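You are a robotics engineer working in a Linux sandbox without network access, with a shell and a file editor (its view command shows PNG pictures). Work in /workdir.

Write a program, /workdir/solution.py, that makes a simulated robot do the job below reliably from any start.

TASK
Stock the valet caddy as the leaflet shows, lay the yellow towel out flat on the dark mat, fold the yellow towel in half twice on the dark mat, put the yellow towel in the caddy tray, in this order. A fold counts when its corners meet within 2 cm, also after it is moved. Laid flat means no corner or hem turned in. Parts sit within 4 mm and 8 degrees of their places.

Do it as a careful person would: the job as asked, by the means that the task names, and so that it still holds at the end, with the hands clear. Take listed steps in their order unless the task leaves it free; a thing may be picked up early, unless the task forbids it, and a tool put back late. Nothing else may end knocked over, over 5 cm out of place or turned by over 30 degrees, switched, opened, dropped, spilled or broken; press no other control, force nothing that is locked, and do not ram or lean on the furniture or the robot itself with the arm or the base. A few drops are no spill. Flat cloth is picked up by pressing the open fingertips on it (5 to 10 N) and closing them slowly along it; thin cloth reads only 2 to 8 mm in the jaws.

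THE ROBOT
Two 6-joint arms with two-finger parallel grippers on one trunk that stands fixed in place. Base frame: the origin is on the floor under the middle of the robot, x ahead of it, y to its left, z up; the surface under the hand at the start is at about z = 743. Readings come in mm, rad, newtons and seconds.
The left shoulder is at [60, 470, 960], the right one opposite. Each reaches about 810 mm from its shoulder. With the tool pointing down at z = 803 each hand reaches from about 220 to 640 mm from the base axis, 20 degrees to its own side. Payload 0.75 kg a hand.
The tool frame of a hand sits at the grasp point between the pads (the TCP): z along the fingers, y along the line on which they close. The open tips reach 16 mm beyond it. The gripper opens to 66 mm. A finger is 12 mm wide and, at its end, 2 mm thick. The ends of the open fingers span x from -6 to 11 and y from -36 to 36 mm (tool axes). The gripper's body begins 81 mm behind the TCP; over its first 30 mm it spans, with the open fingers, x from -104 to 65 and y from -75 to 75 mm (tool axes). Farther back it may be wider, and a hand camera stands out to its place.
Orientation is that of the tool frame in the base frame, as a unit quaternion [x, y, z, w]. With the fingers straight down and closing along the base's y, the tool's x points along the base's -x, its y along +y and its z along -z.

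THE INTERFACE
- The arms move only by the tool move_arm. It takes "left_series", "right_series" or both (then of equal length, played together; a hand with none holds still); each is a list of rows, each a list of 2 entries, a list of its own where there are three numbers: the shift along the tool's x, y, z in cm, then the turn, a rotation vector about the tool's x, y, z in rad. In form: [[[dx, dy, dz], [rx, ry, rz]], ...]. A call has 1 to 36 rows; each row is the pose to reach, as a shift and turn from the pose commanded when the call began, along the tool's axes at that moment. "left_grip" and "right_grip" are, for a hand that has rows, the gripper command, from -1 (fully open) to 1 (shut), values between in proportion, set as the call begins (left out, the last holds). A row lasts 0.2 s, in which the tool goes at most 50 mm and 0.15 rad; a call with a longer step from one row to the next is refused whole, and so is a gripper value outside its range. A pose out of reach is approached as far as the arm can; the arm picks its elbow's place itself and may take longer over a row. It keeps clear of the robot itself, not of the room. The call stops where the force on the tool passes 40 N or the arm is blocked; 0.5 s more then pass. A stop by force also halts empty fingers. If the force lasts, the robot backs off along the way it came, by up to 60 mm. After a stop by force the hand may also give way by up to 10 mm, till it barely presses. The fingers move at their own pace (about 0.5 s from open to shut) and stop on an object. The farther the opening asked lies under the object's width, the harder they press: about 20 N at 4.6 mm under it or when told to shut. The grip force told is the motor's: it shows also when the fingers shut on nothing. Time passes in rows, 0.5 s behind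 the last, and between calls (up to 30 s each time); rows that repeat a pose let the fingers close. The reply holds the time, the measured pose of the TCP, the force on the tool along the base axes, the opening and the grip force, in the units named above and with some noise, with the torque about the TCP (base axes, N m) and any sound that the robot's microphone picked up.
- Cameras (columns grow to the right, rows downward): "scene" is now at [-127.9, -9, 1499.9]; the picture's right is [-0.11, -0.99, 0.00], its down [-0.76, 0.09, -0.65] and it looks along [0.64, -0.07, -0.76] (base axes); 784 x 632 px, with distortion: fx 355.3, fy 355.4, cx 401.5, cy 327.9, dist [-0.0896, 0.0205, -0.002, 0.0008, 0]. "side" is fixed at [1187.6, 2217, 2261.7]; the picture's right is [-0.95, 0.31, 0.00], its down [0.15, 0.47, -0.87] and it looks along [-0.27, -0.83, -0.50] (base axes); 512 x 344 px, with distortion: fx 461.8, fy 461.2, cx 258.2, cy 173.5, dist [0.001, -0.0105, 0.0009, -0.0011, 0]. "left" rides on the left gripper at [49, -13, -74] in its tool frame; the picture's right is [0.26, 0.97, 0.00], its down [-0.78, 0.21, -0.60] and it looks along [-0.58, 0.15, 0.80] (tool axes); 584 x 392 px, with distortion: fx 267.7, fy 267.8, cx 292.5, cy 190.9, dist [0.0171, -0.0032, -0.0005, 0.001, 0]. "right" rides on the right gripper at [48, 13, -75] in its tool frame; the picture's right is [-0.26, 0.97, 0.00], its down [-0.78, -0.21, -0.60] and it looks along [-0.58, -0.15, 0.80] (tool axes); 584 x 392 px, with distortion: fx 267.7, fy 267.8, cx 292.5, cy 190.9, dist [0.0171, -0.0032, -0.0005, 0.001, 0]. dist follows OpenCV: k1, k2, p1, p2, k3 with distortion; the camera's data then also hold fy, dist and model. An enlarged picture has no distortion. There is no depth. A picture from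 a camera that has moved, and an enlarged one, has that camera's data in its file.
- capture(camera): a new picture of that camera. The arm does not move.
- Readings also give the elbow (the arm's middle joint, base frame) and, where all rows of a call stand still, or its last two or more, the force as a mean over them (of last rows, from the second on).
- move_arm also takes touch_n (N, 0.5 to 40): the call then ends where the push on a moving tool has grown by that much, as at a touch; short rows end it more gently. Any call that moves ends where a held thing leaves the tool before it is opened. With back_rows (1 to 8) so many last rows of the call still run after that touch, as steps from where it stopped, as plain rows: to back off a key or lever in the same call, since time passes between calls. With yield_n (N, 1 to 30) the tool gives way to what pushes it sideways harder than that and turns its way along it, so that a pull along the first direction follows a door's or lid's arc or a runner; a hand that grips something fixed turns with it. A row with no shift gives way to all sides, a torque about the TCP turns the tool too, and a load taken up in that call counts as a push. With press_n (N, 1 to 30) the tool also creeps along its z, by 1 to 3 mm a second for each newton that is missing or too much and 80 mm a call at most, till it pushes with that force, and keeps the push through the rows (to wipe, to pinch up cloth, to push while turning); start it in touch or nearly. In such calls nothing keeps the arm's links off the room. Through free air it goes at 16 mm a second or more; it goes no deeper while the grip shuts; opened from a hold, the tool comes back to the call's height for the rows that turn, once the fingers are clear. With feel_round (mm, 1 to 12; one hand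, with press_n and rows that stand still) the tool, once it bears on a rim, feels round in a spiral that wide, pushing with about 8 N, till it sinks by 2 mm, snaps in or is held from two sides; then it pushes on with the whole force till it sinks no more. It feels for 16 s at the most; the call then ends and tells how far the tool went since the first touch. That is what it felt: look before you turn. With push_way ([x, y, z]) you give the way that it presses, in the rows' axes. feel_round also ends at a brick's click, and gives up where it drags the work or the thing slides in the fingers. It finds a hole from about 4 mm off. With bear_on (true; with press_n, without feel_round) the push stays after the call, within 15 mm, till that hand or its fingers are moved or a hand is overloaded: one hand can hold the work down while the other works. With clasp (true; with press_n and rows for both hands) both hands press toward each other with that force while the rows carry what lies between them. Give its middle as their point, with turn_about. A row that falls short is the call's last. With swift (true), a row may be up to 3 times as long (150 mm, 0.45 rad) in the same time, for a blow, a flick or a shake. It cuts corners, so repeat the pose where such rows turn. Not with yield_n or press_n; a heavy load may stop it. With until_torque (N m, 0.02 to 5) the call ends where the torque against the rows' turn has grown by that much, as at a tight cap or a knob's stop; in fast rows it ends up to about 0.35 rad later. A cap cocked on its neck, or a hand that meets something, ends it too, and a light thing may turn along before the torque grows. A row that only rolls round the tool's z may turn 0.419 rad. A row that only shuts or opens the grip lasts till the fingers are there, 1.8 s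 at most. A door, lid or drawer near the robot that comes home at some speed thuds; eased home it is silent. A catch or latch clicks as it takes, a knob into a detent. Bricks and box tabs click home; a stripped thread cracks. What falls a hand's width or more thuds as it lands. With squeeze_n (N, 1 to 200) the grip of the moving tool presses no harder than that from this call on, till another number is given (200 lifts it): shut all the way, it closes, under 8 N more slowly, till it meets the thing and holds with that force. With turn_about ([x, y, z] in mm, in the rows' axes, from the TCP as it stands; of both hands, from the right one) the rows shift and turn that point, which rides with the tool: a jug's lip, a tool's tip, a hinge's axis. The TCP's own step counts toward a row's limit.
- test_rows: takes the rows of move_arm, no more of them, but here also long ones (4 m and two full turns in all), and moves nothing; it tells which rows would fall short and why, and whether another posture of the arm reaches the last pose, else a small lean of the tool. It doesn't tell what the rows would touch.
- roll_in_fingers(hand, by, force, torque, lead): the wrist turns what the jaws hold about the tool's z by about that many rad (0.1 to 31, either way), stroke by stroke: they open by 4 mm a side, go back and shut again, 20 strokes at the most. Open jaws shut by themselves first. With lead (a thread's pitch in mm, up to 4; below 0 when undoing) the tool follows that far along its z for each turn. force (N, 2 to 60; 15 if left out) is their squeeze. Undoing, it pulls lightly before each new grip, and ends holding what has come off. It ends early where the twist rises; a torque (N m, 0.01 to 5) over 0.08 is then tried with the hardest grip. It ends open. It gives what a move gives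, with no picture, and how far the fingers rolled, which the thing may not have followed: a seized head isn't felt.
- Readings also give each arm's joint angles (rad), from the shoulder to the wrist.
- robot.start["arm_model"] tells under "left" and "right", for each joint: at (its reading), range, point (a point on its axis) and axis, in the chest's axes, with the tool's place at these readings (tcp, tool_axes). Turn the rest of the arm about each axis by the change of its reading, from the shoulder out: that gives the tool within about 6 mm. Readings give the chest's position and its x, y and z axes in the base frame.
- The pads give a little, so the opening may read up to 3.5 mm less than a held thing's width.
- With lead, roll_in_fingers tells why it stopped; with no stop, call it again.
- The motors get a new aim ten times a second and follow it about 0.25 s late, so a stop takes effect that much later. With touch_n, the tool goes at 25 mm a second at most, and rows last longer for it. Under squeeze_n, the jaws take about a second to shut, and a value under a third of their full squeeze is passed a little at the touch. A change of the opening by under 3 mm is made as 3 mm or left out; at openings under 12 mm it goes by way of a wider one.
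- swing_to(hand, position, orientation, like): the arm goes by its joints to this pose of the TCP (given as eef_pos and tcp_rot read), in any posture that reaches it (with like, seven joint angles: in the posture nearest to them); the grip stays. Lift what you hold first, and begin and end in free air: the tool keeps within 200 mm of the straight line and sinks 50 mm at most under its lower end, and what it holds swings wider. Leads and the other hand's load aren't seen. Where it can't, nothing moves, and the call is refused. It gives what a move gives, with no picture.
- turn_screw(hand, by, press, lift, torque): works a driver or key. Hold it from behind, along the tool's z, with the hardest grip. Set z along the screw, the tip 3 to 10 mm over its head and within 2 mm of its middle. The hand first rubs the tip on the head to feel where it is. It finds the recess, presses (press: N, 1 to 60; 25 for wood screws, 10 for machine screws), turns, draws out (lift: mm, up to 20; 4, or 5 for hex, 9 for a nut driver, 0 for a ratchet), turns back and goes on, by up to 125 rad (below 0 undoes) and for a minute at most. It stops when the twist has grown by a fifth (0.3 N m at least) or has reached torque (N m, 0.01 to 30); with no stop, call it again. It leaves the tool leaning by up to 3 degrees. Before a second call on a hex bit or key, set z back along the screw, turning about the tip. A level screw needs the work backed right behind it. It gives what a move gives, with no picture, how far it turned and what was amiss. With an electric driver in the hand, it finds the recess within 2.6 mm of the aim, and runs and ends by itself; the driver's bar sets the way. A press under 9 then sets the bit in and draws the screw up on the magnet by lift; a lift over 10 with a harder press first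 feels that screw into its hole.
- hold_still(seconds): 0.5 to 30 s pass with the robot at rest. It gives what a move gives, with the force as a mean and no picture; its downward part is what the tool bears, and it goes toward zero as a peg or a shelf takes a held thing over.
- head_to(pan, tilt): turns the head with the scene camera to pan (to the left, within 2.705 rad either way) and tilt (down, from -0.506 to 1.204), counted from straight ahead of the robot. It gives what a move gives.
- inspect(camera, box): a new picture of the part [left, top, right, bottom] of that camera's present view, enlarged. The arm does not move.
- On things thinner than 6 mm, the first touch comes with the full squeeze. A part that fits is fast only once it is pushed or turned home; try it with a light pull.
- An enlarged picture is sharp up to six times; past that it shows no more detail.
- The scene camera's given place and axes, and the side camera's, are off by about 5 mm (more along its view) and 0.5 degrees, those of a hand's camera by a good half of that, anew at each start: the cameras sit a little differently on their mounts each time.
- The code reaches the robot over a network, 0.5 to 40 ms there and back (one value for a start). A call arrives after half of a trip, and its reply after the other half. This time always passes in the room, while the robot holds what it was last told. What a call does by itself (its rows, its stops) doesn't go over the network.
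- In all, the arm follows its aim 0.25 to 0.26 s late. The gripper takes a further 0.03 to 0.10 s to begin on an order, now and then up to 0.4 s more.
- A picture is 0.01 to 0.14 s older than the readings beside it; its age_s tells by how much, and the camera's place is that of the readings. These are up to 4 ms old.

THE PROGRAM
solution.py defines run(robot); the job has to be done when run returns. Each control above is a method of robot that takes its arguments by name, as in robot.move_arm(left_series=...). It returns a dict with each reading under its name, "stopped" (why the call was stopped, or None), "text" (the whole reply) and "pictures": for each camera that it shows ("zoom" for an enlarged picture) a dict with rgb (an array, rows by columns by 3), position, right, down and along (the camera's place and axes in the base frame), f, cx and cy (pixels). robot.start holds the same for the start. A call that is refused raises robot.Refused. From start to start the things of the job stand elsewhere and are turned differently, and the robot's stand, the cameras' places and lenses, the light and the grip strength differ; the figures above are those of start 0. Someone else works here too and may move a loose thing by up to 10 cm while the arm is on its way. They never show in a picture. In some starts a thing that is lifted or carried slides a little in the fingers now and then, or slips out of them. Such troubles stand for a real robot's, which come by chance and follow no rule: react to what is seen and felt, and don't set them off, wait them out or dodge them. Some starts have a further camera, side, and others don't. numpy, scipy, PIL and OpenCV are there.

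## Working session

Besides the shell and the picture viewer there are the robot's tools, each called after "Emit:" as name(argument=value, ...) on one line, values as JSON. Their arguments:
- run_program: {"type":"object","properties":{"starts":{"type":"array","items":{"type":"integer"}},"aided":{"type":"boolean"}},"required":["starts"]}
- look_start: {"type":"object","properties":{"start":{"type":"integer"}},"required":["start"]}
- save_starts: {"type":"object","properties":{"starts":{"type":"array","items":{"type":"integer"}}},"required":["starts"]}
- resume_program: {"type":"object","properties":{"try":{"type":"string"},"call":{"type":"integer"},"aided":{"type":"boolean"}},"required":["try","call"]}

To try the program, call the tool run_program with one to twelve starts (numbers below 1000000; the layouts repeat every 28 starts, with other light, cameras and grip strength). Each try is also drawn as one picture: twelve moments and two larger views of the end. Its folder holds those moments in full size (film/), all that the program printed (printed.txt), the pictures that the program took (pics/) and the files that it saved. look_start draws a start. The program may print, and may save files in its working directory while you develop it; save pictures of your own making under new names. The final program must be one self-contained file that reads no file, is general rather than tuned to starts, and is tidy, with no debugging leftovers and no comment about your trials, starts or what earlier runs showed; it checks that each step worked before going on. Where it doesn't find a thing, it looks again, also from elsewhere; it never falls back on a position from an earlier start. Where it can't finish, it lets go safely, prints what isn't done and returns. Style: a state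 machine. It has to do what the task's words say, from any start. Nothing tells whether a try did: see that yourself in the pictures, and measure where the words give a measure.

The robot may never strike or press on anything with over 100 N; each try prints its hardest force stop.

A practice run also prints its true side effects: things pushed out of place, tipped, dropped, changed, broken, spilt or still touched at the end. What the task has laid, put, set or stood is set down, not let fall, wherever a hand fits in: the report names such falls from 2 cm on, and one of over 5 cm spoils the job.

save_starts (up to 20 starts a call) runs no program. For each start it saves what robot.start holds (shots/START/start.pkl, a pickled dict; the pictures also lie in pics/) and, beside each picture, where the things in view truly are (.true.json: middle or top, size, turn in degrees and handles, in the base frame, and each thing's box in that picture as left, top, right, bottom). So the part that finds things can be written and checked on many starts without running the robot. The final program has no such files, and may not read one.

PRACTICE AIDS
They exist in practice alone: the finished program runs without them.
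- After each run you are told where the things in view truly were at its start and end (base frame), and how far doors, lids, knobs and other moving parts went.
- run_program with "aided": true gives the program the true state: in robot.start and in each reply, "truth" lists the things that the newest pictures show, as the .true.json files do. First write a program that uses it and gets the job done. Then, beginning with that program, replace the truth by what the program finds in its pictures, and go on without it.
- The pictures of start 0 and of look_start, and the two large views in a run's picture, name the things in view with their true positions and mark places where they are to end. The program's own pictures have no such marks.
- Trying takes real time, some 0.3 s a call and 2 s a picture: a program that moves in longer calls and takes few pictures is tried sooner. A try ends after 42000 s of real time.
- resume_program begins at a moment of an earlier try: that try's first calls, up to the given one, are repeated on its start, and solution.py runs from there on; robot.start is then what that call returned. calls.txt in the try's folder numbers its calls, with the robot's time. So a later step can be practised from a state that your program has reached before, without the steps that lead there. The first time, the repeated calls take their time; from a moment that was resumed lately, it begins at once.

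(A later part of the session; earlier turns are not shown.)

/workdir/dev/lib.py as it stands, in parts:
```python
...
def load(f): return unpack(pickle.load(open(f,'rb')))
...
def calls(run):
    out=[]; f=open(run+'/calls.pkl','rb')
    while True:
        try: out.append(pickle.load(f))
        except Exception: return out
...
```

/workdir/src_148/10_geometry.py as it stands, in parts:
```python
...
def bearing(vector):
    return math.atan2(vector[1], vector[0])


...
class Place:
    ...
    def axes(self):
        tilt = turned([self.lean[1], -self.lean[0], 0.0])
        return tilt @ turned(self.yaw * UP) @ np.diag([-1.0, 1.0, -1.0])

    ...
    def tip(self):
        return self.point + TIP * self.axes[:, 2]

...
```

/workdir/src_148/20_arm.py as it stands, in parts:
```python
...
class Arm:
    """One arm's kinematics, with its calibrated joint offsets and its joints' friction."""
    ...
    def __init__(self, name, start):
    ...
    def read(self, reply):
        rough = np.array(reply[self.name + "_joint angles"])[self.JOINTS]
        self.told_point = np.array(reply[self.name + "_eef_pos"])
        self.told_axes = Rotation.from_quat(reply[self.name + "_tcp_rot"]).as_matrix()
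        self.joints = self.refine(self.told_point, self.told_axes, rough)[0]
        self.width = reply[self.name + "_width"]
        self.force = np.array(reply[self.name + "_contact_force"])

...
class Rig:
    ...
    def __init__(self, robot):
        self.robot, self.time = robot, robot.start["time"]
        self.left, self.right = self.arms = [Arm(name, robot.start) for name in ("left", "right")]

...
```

View /workdir/view/a.png

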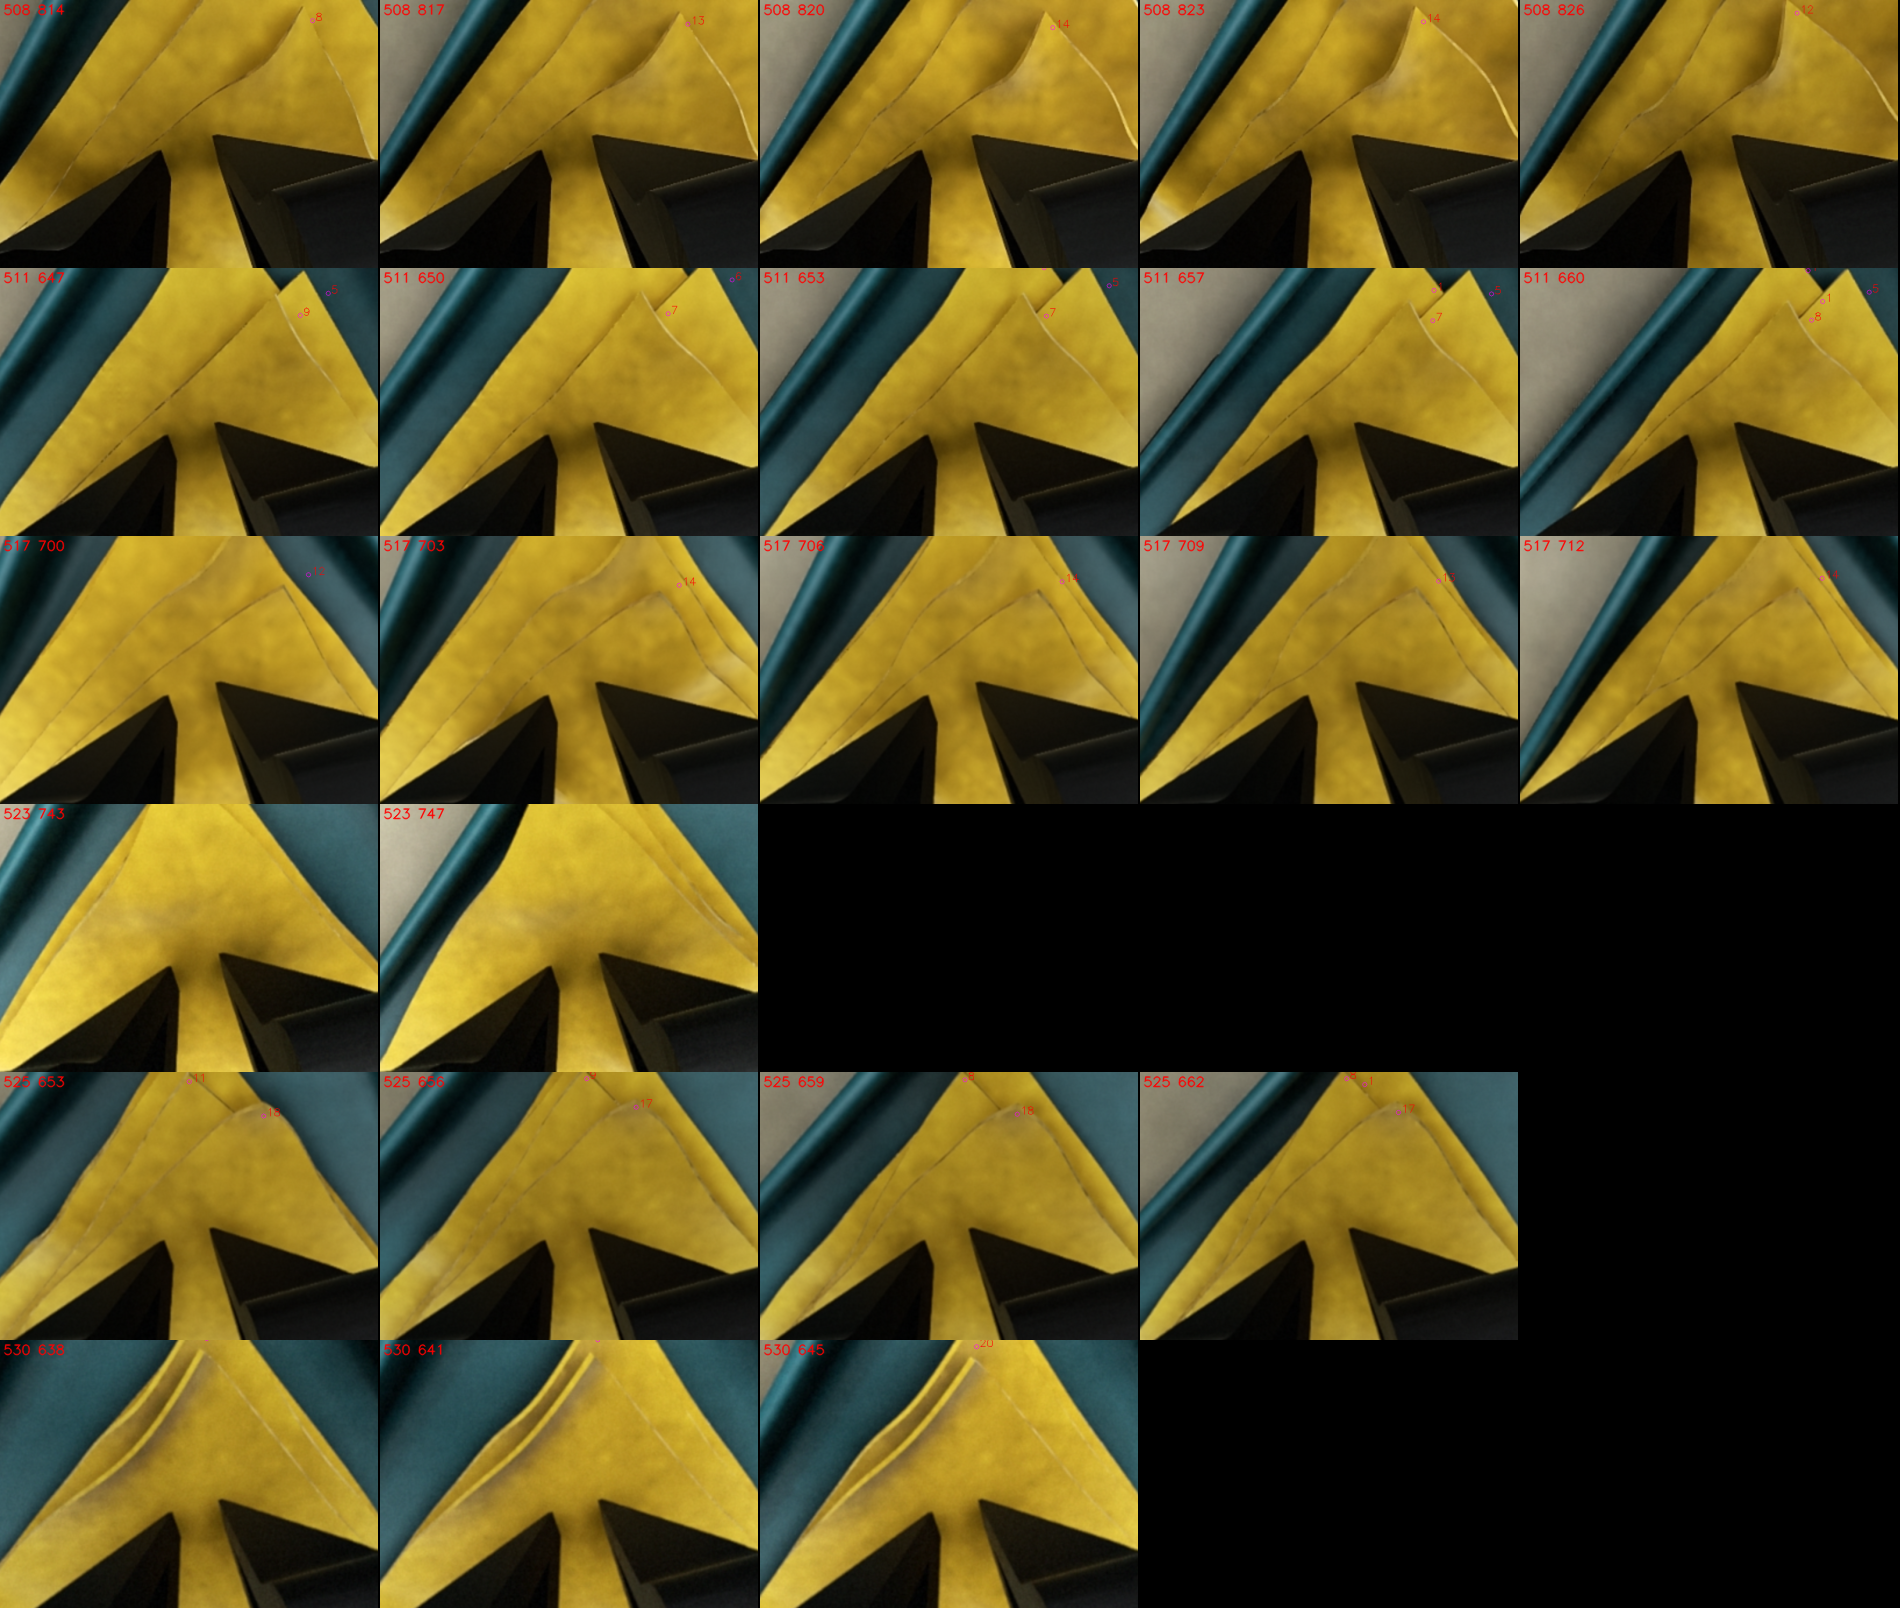

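```bash
cd /workdir/dev; cat > t14.py <<'EOF'
import sys,glob,re,json,numpy as np
np.set_printoptions(linewidth=200,suppress=True,precision=0)
arr=lambda s:[np.array(json.loads(x)) for x in re.findall(r'(?<= )(\[[\[\]\d.,-]+\])',s)]
rows=[]
for n in sys.argv[1:]:
  for r in sorted(glob.glob(f'/workdir/runs/{int(n):03d}_start*')):
    L=open(r+'/log.txt').read().split('\n')
    i=[k for k,l in enumerate(L) if 'TOWEL laid2' in l]
    if not i: continue
    i=i[0]; c=arr(L[i])[0]
    j=[k for k in range(i,len(L)) if 'TOWEL scan' in L[k]]
    if not j: continue
    e=arr(L[j[0]])[0]; op=float(re.search(r'open ([\d.]+)',L[j[0]])[1])
    P=[arr(l)[0] for l in L[i:j[0]] if 'pressed' in l]; U=[arr(l) for l in L[i:j[0]] if 'unpinch' in l]
    if not U: continue
    pl=[p for p in P if p[1]>P[0][1]-50][-1]; pr=P[-1]
    out=[]
    for h,p in enumerate((pl,pr)):
        k=int(np.linalg.norm(c[:,:2]-p[:2],axis=1).argmin()); far=max(((k+1)%4,(k-1)%4),key=lambda m:e[m,0])
        side=np.linalg.norm(e[k]-e[far])
        out.append(f"flap{c[k]-p-[-12,0,0]} land z{p[2]-743:.0f} u0 {U[0][h][0]-p[0]:.0f} z{U[0][h][2]-743:.0f} slid {U[-1][h][0]-p[0]:.0f} z{U[-1][h][2]-743:.0f} hem{(e[k]-U[-1][h])[:2]} short {314-side:.0f}")
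    rows.append((op,f"{n} {r[-3:]} L{int(r[-3:])%28:2d} {op:.2f} | {out[0]:78s} | {out[1]}"))
for _,s in sorted(rows): print(s)
EOF
python3 t14.py 137 138 146 148
```

```text
148 509 L 5 0.40 | flap[  8. -14.  39.] land z9 u0 -8 z5 slid -26 z2 hem[-23. -19.] short 104     | flap[ -3. -20.  10.] land z3 u0 -7 z2 slid -31 z3 hem[-19.  -1.] short 63
148 505 L 1 0.78 | flap[-6.  1.  8.] land z2 u0 -5 z3 slid -28 z2 hem[-34.   6.] short 15         | flap[ -8. -30.  14.] land z2 u0 -7 z2 slid -30 z2 hem[-33. -24.] short -1
138 448 L 0 0.81 | flap[-20.   7.   6.] land z5 u0 -7 z5 slid -36 z2 hem[-8.  2.] short 86        | flap[ -8. -26.  10.] land z2 u0 -8 z2 slid -29 z3 hem[-30. -14.] short -2
138 470 L22 0.81 | flap[-17.  17.   2.] land z6 u0 -8 z4 slid -34 z3 hem[-38.  -7.] short 35      | flap[-18. -24.  18.] land z3 u0 -7 z3 slid -31 z3 hem[-41. -24.] short -3
148 531 L27 0.85 | flap[-22.  26.  11.] land z3 u0 -8 z3 slid -36 z2 hem[-2. 20.] short 47        | flap[-17. -23.  11.] land z3 u0 -8 z2 slid -34 z2 hem[-16.   5.] short 20
138 462 L14 0.88 | flap[-14.  29.  18.] land z3 u0 -8 z3 slid -34 z2 hem[-14.  22.] short 32      | flap[-13. -29.  13.] land z3 u0 -8 z2 slid -36 z2 hem[  7. -23.] short 46
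137 431 L11 0.89 | flap[-1. 17. -3.] land z4 u0 -7 z4 slid -34 z2 hem[10.  1.] short 41           | flap[ -9. -30.  11.] land z4 u0 -7 z3 slid -34 z2 hem[ -6. -14.] short 23
137 428 L 8 0.91 | flap[-4. 30. 13.] land z3 u0 -9 z3 slid -34 z2 hem[-28.  25.] short 28         | flap[-12. -27.  23.] land z3 u0 -8 z4 slid -33 z2 hem[-35. -21.] short 12
138 457 L 9 0.92 | flap[-12.  20.  -2.] land z3 u0 -7 z2 slid -30 z2 hem[-42.   4.] short 2       | flap[ -4. -25.  12.] land z4 u0 -6 z3 slid -35 z1 hem[  2. -11.] short 15
137 445 L25 0.93 | flap[-6. 25.  5.] land z4 u0 -8 z3 slid -34 z3 hem[-21.  22.] short 27         | flap[-17. -32.  12.] land z4 u0 -7 z3 slid -32 z3 hem[-30. -12.] short 38
138 451 L 3 0.93 | flap[-25.  21.  -3.] land z4 u0 -8 z4 slid -31 z4 hem[-48.  10.] short 8       | flap[-12. -18.   9.] land z3 u0 -8 z3 slid -34 z2 hem[-33.  -4.] short 10
146 479 L 3 0.93 | flap[-25.  13.  -2.] land z4 u0 -9 z4 slid -33 z3 hem[-44.   1.] short 11      | flap[-17. -30.  13.] land z3 u0 -9 z4 slid -32 z2 hem[-31. -15.] short 15
148 519 L15 0.93 | flap[-5. 22. 40.] land z5 u0 -8 z3 slid -34 z2 hem[ 2. 17.] short 37           | flap[-13. -24.  11.] land z3 u0 -8 z3 slid -32 z3 hem[-36. -15.] short 4
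148 521 L17 0.93 | flap[-17.  27.  12.] land z3 u0 -6 z3 slid -34 z2 hem[ 4. 23.] short 38        | flap[-12. -24.   6.] land z3 u0 -8 z4 slid -32 z3 hem[-38. -12.] short 1
137 424 L 4 0.94 | flap[-10.  25.   7.] land z2 u0 -5 z2 slid -29 z2 hem[-34.  19.] short 1       | flap[ -7. -23.   8.] land z3 u0 -10 z3 slid -34 z3 hem[-32. -13.] short 5
137 425 L 5 0.94 | flap[-15.  16.  13.] land z4 u0 -7 z2 slid -29 z2 hem[-26.  20.] short 33      | flap[ -6. -23.   8.] land z4 u0 -9 z4 slid -30 z3 hem[-24.  -9.] short 5
138 455 L 7 0.94 | flap[-11.  30.  -2.] land z10 u0 -13 z4 slid -33 z3 hem[-33.  24.] short 18    | flap[ -4. -21.   3.] land z11 u0 -19 z3 slid -36 z1 hem[-6. -5.] short 14
146 481 L 5 0.94 | flap[-6. 24.  9.] land z3 u0 -8 z2 slid -28 z2 hem[-29.  20.] short 20         | flap[ -6. -25.   6.] land z4 u0 -8 z4 slid -30 z3 hem[-25. -13.] short 3
137 436 L16 0.95 | flap[-3. 27.  0.] land z10 u0 -13 z3 slid -32 z2 hem[-24.  19.] short 6        | flap[ -1. -19.  22.] land z2 u0 -7 z2 slid -29 z1 hem[-10.  -5.] short 11
146 480 L 4 0.95 | flap[-10.  30.  12.] land z2 u0 -5 z2 slid -27 z3 hem[-35.  21.] short 2       | flap[ -9. -24.  13.] land z3 u0 -8 z3 slid -33 z2 hem[-29. -16.] short 6
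137 421 L 1 0.96 | flap[ 3. 30.  3.] land z8 u0 -9 z2 slid -28 z2 hem[-28.  24.] short 13         | flap[-10. -29.  10.] land z3 u0 -9 z3 slid -32 z2 hem[-30. -19.] short 5
137 433 L13 0.96 | flap[-7. 30.  7.] land z3 u0 -7 z3 slid -30 z3 hem[-32.  24.] short -2         | flap[-20. -20.   9.] land z2 u0 -5 z2 slid -28 z2 hem[-43.  -9.] short -1
137 444 L24 0.96 | flap[-13.  30.  12.] land z4 u0 -6 z4 slid -30 z3 hem[-34.  23.] short 21      | flap[-12. -31.   8.] land z4 u0 -8 z4 slid -32 z4 hem[-33. -22.] short 13
148 507 L 3 0.96 | flap[-22.  23.  -1.] land z4 u0 -8 z4 slid -31 z3 hem[-48.  10.] short 2       | flap[-10. -35.  10.] land z3 u0 -8 z3 slid -32 z2 hem[-38. -23.] short 1
137 430 L10 0.97 | flap[-5. 22. 11.] land z2 u0 -4 z2 slid -28 z3 hem[-36.  21.] short -3         | flap[ -9. -31.  10.] land z2 u0 -6 z2 slid -30 z2 hem[-32. -21.] short -1
138 460 L12 0.97 | flap[-11.  25.   8.] land z4 u0 -7 z4 slid -31 z3 hem[-36.  21.] short 2       | flap[-14. -30.  13.] land z2 u0 -8 z2 slid -30 z2 hem[-36. -23.] short -3
138 463 L15 0.97 | flap[-13.  30.  10.] land z3 u0 -6 z3 slid -29 z3 hem[-38.  24.] short 4       | flap[ -6. -31.   7.] land z3 u0 -10 z2 slid -33 z2 hem[-30. -21.] short 1
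148 523 L19 0.97 | flap[-16.  26.  12.] land z4 u0 -9 z4 slid -33 z2 hem[-36.  22.] short 4       | flap[-12. -21.  11.] land z4 u0 -8 z4 slid -31 z2 hem[-26. -12.] short 26
148 525 L21 0.97 | flap[-9. 25. 10.] land z3 u0 -9 z3 slid -34 z2 hem[-29.  22.] short 14         | flap[ -7. -20.  11.] land z3 u0 -9 z3 slid -35 z1 hem[-20.  -4.] short 21
146 492 L16 0.98 | flap[-1. 29.  7.] land z3 u0 -7 z3 slid -31 z2 hem[-26.  23.] short -0         | flap[  1. -34.   9.] land z4 u0 -6 z4 slid -30 z2 hem[-20. -24.] short -0
146 496 L20 0.98 | flap[-22.  30.  12.] land z4 u0 -6 z4 slid -30 z3 hem[-44.  26.] short 12      | flap[-18. -29.  10.] land z2 u0 -10 z3 slid -34 z2 hem[-47. -21.] short -1
148 530 L26 0.98 | flap[-12.  28.   6.] land z4 u0 -9 z4 slid -32 z3 hem[-37.  27.] short 1       | flap[-15. -23.   7.] land z12 u0 -15 z3 slid -32 z3 hem[-25. -10.] short 1
137 426 L 6 0.99 | flap[-13.  25.   8.] land z3 u0 -8 z3 slid -32 z3 hem[-36.  22.] short 5       | flap[-13. -25.  21.] land z3 u0 -6 z3 slid -30 z2 hem[-23. -13.] short 1
138 450 L 2 0.99 | flap[-8. 31.  9.] land z2 u0 -8 z1 slid -30 z2 hem[-31.  23.] short -3         | flap[ -6. -30.   5.] land z3 u0 -8 z3 slid -33 z3 hem[-32. -21.] short 6
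138 466 L18 0.99 | flap[-15.  31.  13.] land z4 u0 -7 z4 slid -32 z4 hem[-31.  19.] short 8       | flap[-15. -22.   2.] land z2 u0 -6 z0 slid -32 z1 hem[-52. -16.] short -1
138 471 L23 0.99 | flap[-2. 33.  8.] land z3 u0 -8 z3 slid -32 z3 hem[-30.  24.] short -0         | flap[ -5. -31.  13.] land z4 u0 -6 z4 slid -28 z3 hem[-24. -20.] short -1
146 486 L10 0.99 | flap[-8. 24.  8.] land z3 u0 -4 z3 slid -27 z3 hem[-34.  23.] short -3         | flap[-13. -32.  14.] land z2 u0 -6 z2 slid -30 z3 hem[-35. -24.] short -2
146 489 L13 0.99 | flap[-10.  27.   9.] land z3 u0 -7 z3 slid -30 z2 hem[-28.  24.] short -3      | flap[-13. -31.  13.] land z3 u0 -7 z3 slid -32 z3 hem[-32. -23.] short 25
146 495 L19 0.99 | flap[-11.  33.   9.] land z3 u0 -8 z3 slid -32 z3 hem[-37.  25.] short -2      | flap[-10. -22.  12.] land z4 u0 -7 z4 slid -32 z3 hem[-26. -15.] short 7
146 501 L25 0.99 | flap[-6. 31.  6.] land z2 u0 -6 z2 slid -28 z3 hem[-36.  28.] short 2          | flap[-12. -35.   7.] land z5 u0 -6 z5 slid -26 z4 hem[-31. -30.] short -1
148 508 L 4 0.99 | flap[-12.  27.   8.] land z2 u0 -5 z2 slid -29 z2 hem[-36.  25.] short -1      | flap[ -9. -26.   6.] land z10 u0 -13 z2 slid -34 z2 hem[-22. -16.] short 18
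148 517 L13 0.99 | flap[-7. 34.  8.] land z3 u0 -6 z3 slid -29 z3 hem[-35.  28.] short -1         | flap[-12. -33.  12.] land z3 u0 -7 z2 slid -30 z3 hem[-34. -25.] short -1
137 439 L19 1.00 | flap[-15.  30.  11.] land z3 u0 -9 z3 slid -34 z2 hem[-40.  23.] short -2      | flap[-14. -26.  16.] land z4 u0 -7 z3 slid -31 z3 hem[-29. -19.] short 9
146 477 L 1 1.00 | flap[-1. 28.  9.] land z2 u0 -5 z2 slid -27 z2 hem[-31.  24.] short -0         | flap[-15. -30.  12.] land z3 u0 -8 z3 slid -32 z2 hem[-32. -22.] short 5
146 482 L 6 1.00 | flap[-9. 26. 11.] land z3 u0 -8 z3 slid -32 z3 hem[-38.  22.] short -2         | flap[-18. -29.  25.] land z5 u0 -5 z4 slid -28 z3 hem[-31. -25.] short -3
148 511 L 7 1.00 | flap[-6. 31.  4.] land z4 u0 -5 z3 slid -28 z4 hem[-27.  24.] short -2         | flap[ -7. -28.  18.] land z2 u0 -6 z2 slid -30 z3 hem[-30. -19.] short -4
```

```bash
cd /workdir/dev; cat > t15.py <<'EOF'
from lib import *
import re
np.set_printoptions(linewidth=200,suppress=True,precision=0)
arr=lambda s:[np.array(json.loads(x)) for x in re.findall(r'(?<= )(\[[\[\]\d.,-]+\])',s)]
rows=[]
for n in sys.argv[1:]:
  for r in sorted(glob.glob(f'/workdir/runs/{int(n):03d}_start*')):
    L=open(r+'/log.txt').read().split('\n')
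    i=[k for k,l in enumerate(L) if 'TOWEL laid2' in l]
    if not i: continue
    i=i[0]; c=arr(L[i])[0]
    j=[k for k in range(i,len(L)) if 'TOWEL scan' in L[k]]
    if not j: continue
    e=arr(L[j[0]])[0]; op=float(re.search(r'open ([\d.]+)',L[j[0]])[1])
    if op<0.84: continue
    ns=[int(l[1:].split()[0]) for l in L[i:j[0]] if 'unpinch' in l]
    d=pickle.load(open(r+'/job.pkl','rb')); cs={c[0]:c for c in calls(r)}
    for h,name in enumerate(('left','right')):
        arm=Arm.__new__(Arm)
        try: Arm.__init__(arm,name,d['start'])
        except KeyError: pass
        arm.offsets=d['arms'][h]['offsets']; o=[]
        for k in [ns[0]-1]+ns:
            arm.read(cs[k][3]); p=arm.place; y=p.axes[:,1]*np.sign(p.axes[0,1])
            if k<ns[0]: p0=p.tip; kk=int(np.linalg.norm(c[:,:2]-p0[:2],axis=1).argmin()); yaw=bearing(y[:2])
            o.append(f"{1000*y[2]:4.0f} x{p.tip[0]-p0[0]:3.0f} z{p.tip[2]-743:3.1f} F{arm.force[2]:2.0f}")
        hem=(e[kk]-p.tip)[0]; flap=(c[kk]-p0)[0]+12
        rows.append((hem-flap,f"{r[-3:]}{name[0]} slip{hem-flap+25:3.0f} flap{flap:3.0f} yaw{yaw:5.2f} tilt{p.tilt:5.2f}|"+'|'.join(o)))
for _,s in sorted(rows)[::-1][:26]+sorted(rows)[::-1][26::3]: print(s)
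EOF
python3 t15.py 137 138 146 148; grep -n "def press" -A32 ../src/20_arm.py
```

```text
521l slip 45 flap-17 yaw-0.01 tilt 0.02|   2 x  0 z3.4 F10|  18 x -6 z3.1 F 7|  21 x-17 z2.6 F 8|  20 x-25 z2.3 F 8|  20 x-34 z2.2 F 8
531l slip 45 flap-22 yaw-0.02 tilt 0.01|   0 x  0 z3.0 F 9|  12 x -8 z2.8 F 8|  11 x-17 z2.5 F 8|  10 x-26 z2.4 F 8|  12 x-36 z2.0 F 7
462r slip 44 flap-13 yaw 0.00 tilt 0.01|  -0 x  0 z2.6 F11|  15 x -8 z2.5 F 9|  19 x-17 z2.3 F 8|  18 x-27 z2.2 F 7|  22 x-36 z1.7 F 8
431l slip 36 flap -1 yaw-0.01 tilt 0.02|   2 x  0 z3.8 F 8|  18 x -7 z4.1 F 8|  21 x-16 z2.9 F 8|  27 x-23 z2.0 F 9|  23 x-34 z1.8 F 8
519l slip 32 flap -5 yaw-0.01 tilt 0.02|   2 x  0 z5.3 F 8|  16 x -8 z2.9 F 8|  22 x-15 z2.3 F 7|  20 x-24 z2.2 F 7|  19 x-34 z2.1 F 7
457r slip 31 flap -4 yaw 0.00 tilt 0.01|  -8 x  0 z3.5 F10|   6 x -6 z3.1 F 7|  11 x-16 z1.7 F10|  10 x-27 z1.2 F 9|  11 x-35 z1.2 F 7
431r slip 28 flap -9 yaw 0.00 tilt 0.01|  -2 x  0 z3.6 F 8|  14 x -7 z3.2 F 8|  19 x-16 z2.8 F 9|  15 x-24 z2.6 F10|  12 x-34 z2.1 F 8
531r slip 27 flap-17 yaw 0.00 tilt 0.01|  -1 x  0 z3.1 F 9|  17 x -8 z2.4 F 7|  22 x-15 z2.4 F 9|  23 x-23 z2.4 F10|  19 x-34 z1.5 F 6
462l slip 26 flap-14 yaw-0.01 tilt 0.02|  -2 x  0 z3.4 F 8|  15 x -8 z3.2 F 6|  20 x-16 z2.7 F 5|  20 x-27 z2.6 F 9|  25 x-34 z2.1 F 8
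455r slip 23 flap -4 yaw-0.00 tilt 0.00|   6 x  0 z10.7 F10|  -4 x-19 z3.2 F 0|   9 x-22 z1.9 F10|  21 x-27 z1.2 F 9|  18 x-36 z0.9 F 8
436r slip 16 flap -1 yaw-0.00 tilt 0.00|  -6 x  0 z1.8 F12|  12 x -7 z2.1 F 7|  15 x-14 z1.9 F 7|  17 x-21 z2.0 F 9|  16 x-29 z1.2 F 8
426r slip 15 flap-13 yaw-0.00 tilt 0.01|  -5 x  0 z2.6 F 9|  14 x -6 z2.7 F 6|  21 x-13 z2.9 F 8|  22 x-20 z2.9 F10|  21 x-30 z2.0 F 9
530r slip 15 flap-15 yaw 0.01 tilt 0.02|   1 x  0 z11.9 F 8|  -5 x-15 z2.9 F 5|  10 x-20 z2.2 F12|  15 x-24 z2.8 F 9|  17 x-32 z3.1 F10
425l slip 14 flap-15 yaw-0.00 tilt-0.02|   6 x  0 z4.1 F 8|  21 x -7 z1.7 F 6|  23 x-15 z1.8 F 9|  22 x-21 z2.0 F 8|  22 x-29 z2.3 F 9
482r slip 12 flap-18 yaw-0.00 tilt 0.02|   1 x  0 z4.9 F 9|  21 x -5 z4.2 F 7|  26 x-13 z2.5 F 9|  26 x-19 z2.7 F10|  28 x-28 z3.2 F11
445r slip 12 flap-17 yaw-0.01 tilt 0.02|  10 x  0 z4.4 F10|  24 x -7 z3.3 F 8|  27 x-17 z2.7 F 8|  26 x-24 z3.0 F10|  32 x-32 z3.3 F 9
508r slip 12 flap -9 yaw-0.00 tilt 0.03|   8 x  0 z9.8 F 9|   4 x-13 z2.0 F 8|  16 x-17 z1.5 F10|  13 x-25 z1.8 F 9|  21 x-34 z2.2 F10
479r slip 12 flap-17 yaw-0.00 tilt 0.03|   4 x  0 z3.2 F 9|  16 x -9 z3.5 F 8|  21 x-16 z2.1 F10|  21 x-23 z2.3 F10|  20 x-33 z2.4 F 9
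525r slip 11 flap -7 yaw 0.00 tilt 0.01|   0 x  0 z3.3 F 9|  14 x -9 z3.3 F 8|  19 x-18 z2.2 F10|  20 x-24 z2.6 F10|  15 x-35 z1.3 F 8
523r slip 11 flap-12 yaw-0.00 tilt 0.01|  -7 x  0 z3.6 F10|  12 x -8 z3.7 F 8|  16 x-16 z2.3 F10|  18 x-23 z2.0 F10|  18 x-31 z2.2 F11
439r slip 11 flap-14 yaw-0.00 tilt 0.03|   6 x  0 z3.5 F10|  26 x -7 z3.3 F 8|  29 x-14 z2.4 F 9|  31 x-21 z2.6 F10|  33 x-31 z3.0 F10
445l slip  9 flap -6 yaw-0.02 tilt 0.01|  -7 x  0 z3.6 F 9|   7 x -7 z3.4 F 9|  14 x-16 z3.1 F 8|  16 x-24 z3.0 F 8|  16 x-33 z2.9 F 9
466l slip  9 flap-15 yaw-0.01 tilt 0.02|   8 x  0 z4.4 F 8|  26 x -7 z4.2 F 7|  27 x-16 z3.0 F 8|  25 x-22 z3.3 F 9|  32 x-32 z3.7 F 9
495r slip  8 flap -9 yaw 0.00 tilt 0.02|   6 x  0 z3.5 F 9|  25 x -7 z3.7 F 7|  30 x-15 z2.2 F10|  32 x-22 z2.6 F10|  28 x-32 z2.6 F 9
477r slip  8 flap-15 yaw-0.00 tilt 0.03|   4 x  0 z2.9 F 9|  18 x -8 z3.3 F 9|  23 x-16 z2.0 F 9|  20 x-24 z2.3 F 9|  21 x-32 z2.5 F10
425r slip  7 flap -6 yaw-0.01 tilt 0.02|   7 x  0 z3.7 F10|  23 x -9 z3.6 F10|  25 x-15 z2.7 F10|  29 x-22 z3.1 F10|  33 x-30 z3.0 F10
489l slip  7 flap-10 yaw-0.01 tilt 0.01| -11 x  0 z2.9 F 9|   6 x -7 z3.0 F 8|  18 x-14 z2.4 F 9|  20 x-22 z2.6 F10|  20 x-30 z2.4 F 9
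471r slip  6 flap -5 yaw-0.00 tilt 0.03|  -1 x  0 z4.2 F11|  16 x -6 z3.9 F 7|  25 x-13 z2.5 F10|  26 x-20 z2.5 F 9|  27 x-28 z3.0 F10
421r slip  5 flap-10 yaw 0.00 tilt 0.02|   6 x  0 z2.7 F 9|  18 x -9 z2.6 F 7|  19 x-15 z1.8 F 8|  19 x-24 z2.0 F10|  19 x-32 z1.9 F11
525l slip  5 flap -9 yaw-0.01 tilt 0.02|   3 x  0 z3.0 F 8|  17 x -9 z3.3 F 7|  14 x-17 z2.2 F 9|  20 x-25 z2.4 F 9|  19 x-34 z2.4 F10
436l slip  4 flap -3 yaw-0.01 tilt 0.02|   2 x  0 z9.9 F 9|   8 x-13 z2.7 F 7|  12 x-20 z1.9 F 9|  21 x-25 z1.6 F 9|  23 x-32 z1.8 F10
511l slip  4 flap -6 yaw-0.01 tilt 0.02|   1 x  0 z3.5 F 8|  17 x -5 z3.0 F 7|  21 x-12 z3.1 F 9|  20 x-19 z3.5 F 8|  26 x-28 z3.7 F10
517r slip  3 flap-12 yaw 0.00 tilt 0.03|  10 x  0 z2.7 F10|  23 x -7 z2.2 F 9|  26 x-14 z2.2 F11|  26 x-21 z2.5 F11|  30 x-30 z2.7 F10
451l slip  3 flap-25 yaw-0.01 tilt 0.03|   7 x  0 z3.9 F 8|  22 x -8 z4.1 F 7|  19 x-15 z2.7 F 8|  28 x-23 z3.0 F 9|  32 x-31 z3.6 F10
481l slip  3 flap -7 yaw-0.01 tilt 0.02|   1 x  0 z2.6 F 7|  12 x -8 z2.5 F 8|  17 x-13 z2.0 F 9|  15 x-20 z2.2 F 8|  20 x-28 z2.5 F 8
511r slip  2 flap -7 yaw 0.00 tilt 0.03|   3 x  0 z2.1 F11|  22 x -6 z2.4 F10|  24 x-13 z2.2 F 9|  33 x-21 z2.7 F10|  34 x-30 z3.0 F 9
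428l slip  1 flap -4 yaw-0.01 tilt 0.01|   3 x  0 z2.7 F 8|  16 x -9 z2.9 F 8|  13 x-17 z1.7 F 8|  20 x-25 z2.0 F 9|  20 x-34 z2.3 F10
480l slip  1 flap-10 yaw-0.01 tilt 0.01|  -2 x  0 z2.5 F 9|  12 x -5 z2.4 F 6|  15 x-12 z2.4 F 8|  20 x-19 z2.6 F10|  20 x-28 z2.9 F 9
492l slip  0 flap -1 yaw-0.00 tilt 0.03|   6 x  0 z3.2 F 8|  23 x -7 z3.2 F 8|  27 x-16 z2.3 F 8|  28 x-22 z2.4 F 9|  31 x-31 z2.4 F10
530l slip -0 flap-12 yaw-0.01 tilt 0.02|   1 x  0 z3.6 F10|  17 x -9 z3.6 F 9|  17 x-17 z2.4 F 7|  24 x-22 z2.6 F10|  28 x-32 z2.7 F10
463l slip -1 flap-13 yaw-0.01 tilt 0.02|  -2 x  0 z3.1 F 9|  15 x -6 z3.2 F 7|  25 x-14 z2.6 F 8|  29 x-21 z2.7 F 9|  27 x-29 z3.0 F10
521r slip -1 flap-12 yaw-0.00 tilt 0.02|   7 x  0 z3.4 F 9|  21 x -8 z3.6 F 8|  25 x-16 z2.4 F 8|  30 x-24 z2.5 F11|  28 x-32 z2.7 F11
471l slip -3 flap -3 yaw-0.00 tilt 0.03|   7 x  0 z3.3 F 8|  21 x -8 z3.1 F 8|  26 x-16 z2.5 F 9|  28 x-23 z3.0 F 9|  27 x-32 z3.1 F 9
482l slip -4 flap -9 yaw-0.01 tilt 0.02|  -3 x  0 z3.3 F 9|  11 x -8 z3.3 F 8|  12 x-16 z2.0 F10|  14 x-24 z2.2 F 9|  18 x-32 z2.6 F 9
430l slip -5 flap -5 yaw-0.01 tilt 0.01| -14 x  0 z2.2 F10|   6 x -5 z2.1 F 8|  10 x-12 z2.3 F 9|  12 x-20 z2.3 F10|  14 x-29 z2.7 F 9
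466r slip-11 flap-15 yaw 0.01 tilt 0.03|   1 x  0 z2.5 F 5|  19 x -6 z0.4 F 9|  22 x-13 z0.4 F11|  24 x-22 z0.8 F11|  18 x-32 z1.1 F10
275:    def press(self, shifts, force, rows, opening=None, **options):
276-        """Presses hands down while each slides by its shift in all but the last two rows."""
277-        call, shares = {"press_n": force}, np.minimum(np.arange(1, rows + 1) / (rows - 2), 1.0)
278-        for arm, shift in shifts.items():
279-            step = at(shift, 0.0) @ arm.told_axes
280-            call[arm.name + "_series"] = [[(share * step / 10).tolist(), [0, 0, 0]] for share in shares]
281-        call["push_way"] = unit(sum(-UP @ arm.told_axes for arm in shifts)).tolist()
282-        return self._call({**call, **options}, list(shifts), opening)
283-
284-    def go(self, paths, **options):
285-        """A move that has to reach its end."""
286-        stopped = self.move(paths, **options)
287-        if stopped == FELL_SHORT:       # as after pressing, which leaves the command deep under the hand
288-            stopped = self.move({arm: path[-1] if isinstance(path, list) else path for arm, path in paths.items()}, **options)
289-        if stopped:
290-            raise Trouble(f"a move ended early: {stopped}")
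291-
292-    def settle(self, arm, goal, spot=np.zeros(3), within=1.0, tries=3):
293-        """Corrects sideways until a spot that rides with the tool stands where the goal has it."""
294-        for _ in range(tries):
295-            here = arm.place
296-            miss = (goal.world(spot) - here.world(spot))[:2]
297-            trace('  settle', miss, here.point[2] - goal.point[2], length(here.lean - goal.lean) * 1000)  # dev
298-            if length(miss) < within:
299-                return
300-            self.go({arm: here.shifted(at(0.8 * miss, -0.7))}, pause=3)
301-
302-    def travel(self, arm, goal, height=TRAVEL_Z, **options):
303-        """Goes up, over and down to a place."""
304-        here = arm.place
305-        path = [goal]
306-        if goal.point[2] < height - 5:
307-            path.insert(0, arm.within_reach(goal.at_height(height)))
```

```bash
cd /workdir/dev; cat > t16.py <<'EOF'
import sys,glob,re,json,numpy as np
np.set_printoptions(linewidth=200,suppress=True,precision=0)
arr=lambda s:[np.array(json.loads(x)) for x in re.findall(r'(?<= )(\[[\[\]\d.,-]+\])',s)]
rows=[]
for n in sys.argv[1:]:
  for r in sorted(glob.glob(f'/workdir/runs/{int(n):03d}_start*')):
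    L=open(r+'/log.txt').read().split('\n')
    i=[k for k,l in enumerate(L) if 'TOWEL laid2' in l]
    if not i: continue
    i=i[0]; t=[k for k in range(i) if 'TOWEL triangle' in L[k]][-1]; c=arr(L[t])[0]
    h=arr([L[k] for k in range(i) if 'TOWEL hang1' in L[k]][-1])[0]
    j=[k for k in range(i,len(L)) if 'TOWEL scan' in L[k]]
    if not j: continue
    e=arr(L[j[0]])[0]; op=float(re.search(r'open ([\d.]+)',L[j[0]])[1])
    p=[(arr(l)[0],l.split()[-1]) for l in L[t:i] if 'pinched' in l][-1]
    s=[l for l in L[t:i] if '] second' in l][0].split('second')[1]
    rows.append((op,f"{n} {r[-3:]} L{int(r[-3:])%28:2d} {op:.2f} hang 0-2 {str(h[0]-h[2]):18s} c0 {str(c[0]-p[0]):18s} c2 {str(c[2]-p[0]):18s} w{p[1]} z1 {c[1,2]-743:.0f}>{e[1,2]-743:.0f} {s[:50]}"))
for _,s in sorted(rows): print(s)
EOF
python3 t16.py 137 138 146 148
cat > v2.py <<'EOF'
from lib import *
ims=[];lab=[]
for a in sys.argv[1:]:
    n,s=a.split(':'); r=f'/workdir/runs/{int(n):03d}_start{s}'
    n0=[int(l[1:].split()[0]) for l in open(r+'/log.txt') if '] second' in l][0]
    print(n,f'{s}:{n0}')
EOF
python3 v2.py 137:425 138:470 148:505 138:448; cat vs.py
```

```text
148 509 L 5 0.40 hang 0-2 [-25.  67.  14.]   c0 [-26.  51.  -2.]   c2 [-29.  -8.  -2.]   w2.30 z1 1>1  [[[355.0,-135.0],0.70,269.96],[[566.2,-221.9],1.4
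148 505 L 1 0.78 hang 0-2 [-77.  22. -52.]   c0 [-30.   6.  -0.]   c2 [102. -41.  -1.]   w2.50 z1 1>1  [[[328.5,30.9],0.56,241.19],[[594.7,-76.8],9.06,2
138 448 L 0 0.81 hang 0-2 [51. 22. 23.]      c0 [30. -4. -2.]      c2 [-39.  -8.  -2.]   w2.30 z1 11>3  [[[318.5,-51.3],0.51,264.61],[[595.4,-173.0],2.53
138 470 L22 0.81 hang 0-2 [-70.  14. -64.]   c0 [-39.  -4.  -7.]   c2 [ 87. -30.  -7.]   w2.40 z1 10>1  [[[399.9,72.2],0.33,232.45],[[566.7,-41.6],2.43,3
148 531 L27 0.85 hang 0-2 [ 53. -37.  77.]   c0 [ 85. -29.  -1.]   c2 [-43.  -4.  -1.]   w2.50 z1 1>4  [[[339.2,-87.0],0.46,270.83]]
138 462 L14 0.88 hang 0-2 [60. -2. 22.]      c0 [57. -7. -1.]      c2 [-39.  -5.  -1.]   w2.30 z1 9>8  [[[306.5,2.0],0.46,280.17],[[580.5,-56.8],9.17,24
137 431 L11 0.89 hang 0-2 [79. 11. 29.]      c0 [83.  1. -5.]      c2 [-33.  -2.  -5.]   w2.40 z1 6>7  [[[302.7,89.3],0.55,289.82],[[587.6,63.2],9.14,22
137 428 L 8 0.91 hang 0-2 [ 32. -12.  38.]   c0 [20. -4. -2.]      c2 [-36. -15.  -2.]   w2.40 z1 1>3  [[[373.9,-41.4],0.76,266.48],[[469.7,-108.4],5.14
138 457 L 9 0.92 hang 0-2 [88.  9. 23.]      c0 [64.  3. -3.]      c2 [-35.  -3.  -3.]   w2.30 z1 1>1  [[[304.1,81.8],0.59,292.86]]
137 445 L25 0.93 hang 0-2 [75.  8. 28.]      c0 [68.  4. -4.]      c2 [-39.  -6.  -4.]   w2.20 z1 3>24  [[[311.1,96.5],0.50,284.25],[[619.9,-5.3],1.51,30
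138 451 L 3 0.93 hang 0-2 [-40.  18.  80.]   c0 [-1. 63. -0.]      c2 [-40.  -1.   1.]   w2.60 z1 1>1  [[[322.0,10.7],0.47,292.47],[[554.9,-3.7],9.17,23
146 479 L 3 0.93 hang 0-2 [-27.  35.  48.]   c0 [-15.  55.  -1.]   c2 [-41. -10.  -1.]   w2.30 z1 1>2  [[[330.5,0.3],0.46,294.36],[[550.3,-6.4],9.05,235
148 519 L15 0.93 hang 0-2 [68. 10. 24.]      c0 [33. -5. -0.]      c2 [-41.   0.  -0.]   w2.60 z1 5>7  [[[307.6,-11.2],0.45,285.55],[[575.6,-85.0],9.35,
148 521 L17 0.93 hang 0-2 [ 52. -28.  65.]   c0 [ 76. -16.  -1.]   c2 [-37.  -0.  -0.]   w2.50 z1 1>2  [[[340.7,-36.2],0.65,269.31]]
137 424 L 4 0.94 hang 0-2 [ 46. -37.  61.]   c0 [ 70. -21.  -1.]   c2 [-35.  -2.  -1.]   w2.40 z1 1>5  [[[350.6,-77.2],0.47,257.67],[[549.9,-216.5],4.58
137 425 L 5 0.94 hang 0-2 [-65.  -9. -31.]   c0 [-32.  -1.   1.]   c2 [66.  1. -2.]      w2.50 z1 10>11  [[[301.2,-90.1],0.37,283.41]]
138 455 L 7 0.94 hang 0-2 [ 53. -24.  58.]   c0 [ 87. -10.  -2.]   c2 [-34.  -3.  -2.]   w2.60 z1 1>1  [[[337.2,-99.0],0.45,286.35],[[584.1,-168.4],2.37
146 481 L 5 0.94 hang 0-2 [66.  6.  6.]      c0 [33.  6. -2.]      c2 [-32.  -0.  -2.]   w2.50 z1 3>2  [[[300.5,-96.8],0.47,286.21]]
137 436 L16 0.95 hang 0-2 [ 59. -20.  48.]   c0 [86. -9. -4.]      c2 [-26.  -7.  -4.]   w2.30 z1 1>1  [[[332.2,63.5],0.53,285.60],[[577.4,-23.6],2.47,3
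146 480 L 4 0.95 hang 0-2 [ 53. -22.  48.]   c0 [62. -3. -1.]      c2 [-34.  -3.  -1.]   w2.20 z1 3>1  [[[355.1,-78.6],0.44,259.17]]
137 421 L 1 0.96 hang 0-2 [67. -1. 33.]      c0 [69. -4. -0.]      c2 [-34.  -2.  -0.]   w2.60 z1 5>5  [[[309.0,9.2],0.44,278.05],[[587.1,-55.4],9.18,25
137 433 L13 0.96 hang 0-2 [ 34. -17.  34.]   c0 [19. 12. -1.]      c2 [-41.   5.   2.]   w2.30 z1 4>5  [[[316.8,-23.1],0.48,289.11],[[551.5,-42.3],9.08,
137 444 L24 0.96 hang 0-2 [66. 27. 20.]      c0 [36. 15. -3.]      c2 [-37.  -5.  -3.]   w2.40 z1 1>15  [[[305.8,-59.2],0.50,282.24],[[568.6,-174.4],1.96
148 507 L 3 0.96 hang 0-2 [-35.  15.  62.]   c0 [-0. 48.  2.]      c2 [-43. -10.  -0.]   w2.40 z1 14>1  [[[319.4,3.0],0.45,294.74],[[554.7,-2.6],9.13,226
137 430 L10 0.97 hang 0-2 [ 86. -55.  86.]   c0 [170. -58.  -1.]   c2 [-41.  -4.  -1.]   w2.30 z1 3>2  [[[294.3,-11.2],0.50,293.00],[[569.7,-150.8],7.30
138 460 L12 0.97 hang 0-2 [ 45. -38.  66.]   c0 [ 79. -29.  -1.]   c2 [-38.  -8.  -1.]   w2.30 z1 1>5  [[[347.2,-38.4],0.49,276.47],[[581.4,-43.1],9.04,
138 463 L15 0.97 hang 0-2 [ 35. -17.  61.]   c0 [ 54. -10.  -1.]   c2 [-38.  -8.  -1.]   w2.30 z1 1>7  [[[366.8,-44.9],0.57,259.74]]
148 523 L19 0.97 hang 0-2 [66. -2. 17.]      c0 [45. -3. -1.]      c2 [-41.   4.  -1.]   w2.30 z1 18>21  [[[297.2,37.2],0.24,291.36],[[548.8,-1.8],9.06,22
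148 525 L21 0.97 hang 0-2 [ 47. -21.  44.]   c0 [69. -7. -2.]      c2 [-31.  -2.  -2.]   w2.40 z1 1>3  [[[360.1,-41.0],0.45,271.28],[[572.5,-42.0],9.02,
146 492 L16 0.98 hang 0-2 [ -5. -36. 103.]   c0 [ 79. -10.   5.]   c2 [-31.  -8.  -4.]   w2.10 z1 11>1  [[[359.2,59.1],0.53,274.04]]
146 496 L20 0.98 hang 0-2 [66. -2.  8.]      c0 [33. -2.  1.]      c2 [-48.  -5.   1.]   w2.50 z1 3>3  [[[311.0,-47.9],0.45,274.38],[[605.7,-129.1],2.76
148 530 L26 0.98 hang 0-2 [ 80. -74.  83.]   c0 [133. -66.  -5.]   c2 [-39.  11.  -5.]   w2.70 z1 3>2  [[[270.0,115.6],0.53,291.03],[[574.6,-29.4],2.17,
137 426 L 6 0.99 hang 0-2 [88.  4. 10.]      c0 [54. -5. -5.]      c2 [-38.  -3.  -5.]   w2.40 z1 7>9  [[[300.7,87.2],0.43,288.79]]
138 450 L 2 0.99 hang 0-2 [ 65. -74.  87.]   c0 [117. -52.  -1.]   c2 [-42.   2.  -1.]   w2.30 z1 9>2  [[[290.1,-62.9],0.50,290.94],[[573.5,-185.0],2.25
138 466 L18 0.99 hang 0-2 [25. -9. 15.]      c0 [30. -7. -0.]      c2 [-39.   7.  -0.]   w2.50 z1 5>6  [[[299.2,-61.9],0.48,290.00]]
138 471 L23 0.99 hang 0-2 [85. -4. 15.]      c0 [75. -4. -4.]      c2 [-33.  -3.  -4.]   w2.20 z1 7>9  [[[312.4,78.1],0.47,289.01],[[563.7,56.2],9.16,22
146 486 L10 0.99 hang 0-2 [ 39. -21.  55.]   c0 [54. -8. -1.]      c2 [-41.  -9.  -1.]   w2.40 z1 4>1  [[[356.6,-37.6],0.53,278.74],[[578.6,-36.5],9.01,
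146 489 L13 0.99 hang 0-2 [ 64. -10.  19.]   c0 [54. -6. -1.]      c2 [-39.  -2.  -1.]   w2.20 z1 4>27  [[[303.7,-12.2],0.30,290.75],[[567.5,-71.8],9.19,
146 495 L19 0.99 hang 0-2 [71. -8. 28.]      c0 [58. -2. -0.]      c2 [-38.   6.  -0.]   w2.40 z1 9>10  [[[302.0,35.0],0.55,289.68],[[561.1,0.6],9.04,227
146 501 L25 0.99 hang 0-2 [ 80.  20. -13.]   c0 [10.  8. -4.]      c2 [-41.  -6.  -4.]   w2.20 z1 1>1  [[[317.9,81.2],0.47,280.99]]
148 508 L 4 0.99 hang 0-2 [53. -2. 14.]      c0 [60.  7. -0.]      c2 [-34.   6.  -0.]   w2.60 z1 1>16  [[[300.8,-63.0],0.57,287.38]]
148 517 L13 0.99 hang 0-2 [ 90. -15.  12.]   c0 [ 74. -20.  -1.]   c2 [-42.  -0.  -1.]   w2.20 z1 11>11  [[[300.0,-6.1],0.46,288.75],[[570.5,-50.3],9.12,2
137 439 L19 1.00 hang 0-2 [ 49. -13.  22.]   c0 [ 44. -10.  -1.]   c2 [-40.   3.  -1.]   w2.60 z1 15>17  [[[298.2,32.7],0.44,290.82],[[552.7,-19.4],9.10,2
146 477 L 1 1.00 hang 0-2 [74.  4. 25.]      c0 [ 84. -11.  -1.]   c2 [-33.  -2.  -1.]   w2.40 z1 5>5  [[[302.0,5.3],0.46,278.00],[[577.6,-57.9],9.22,25
146 482 L 6 1.00 hang 0-2 [70. -5.  6.]      c0 [ 44. -16.  -5.]   c2 [-42.  -8.   2.]   w2.20 z1 5>6  [[[309.2,92.9],0.63,283.87]]
148 511 L 7 1.00 hang 0-2 [ 21. -17.  19.]   c0 [12.  3. -3.]      c2 [-35.  -1.  -3.]   w2.40 z1 3>2  [[[300.3,-68.6],0.44,290.13]]
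137 425:464
138 470:430
148 505:416
138 448:441
"""vs.py RUN cols size mm start:call,call ... : top views of the scans nearest after those calls"""
from vout import *
n,cols,sz,mm=map(int,sys.argv[1:5]); ims=[];lab=[]
for a in sys.argv[5:]:
    s,cs=a.split(':'); ks=kept(f'/workdir/runs/{n:03d}_start{s}','scan')
    for c in map(int,cs.split(',')):
        k=next(k for k in ks if k['n']>=c-1); im,o=draw(k['obj'],k['around'],k['truth'] if 'yellow towel' in k['truth'] else None,mm,marks=False); ims.append(im); lab.append(f"{s} n{k['n']}")
grid(ims,cols,'/workdir/view/a.png',size=(sz,sz),labels=lab)
```

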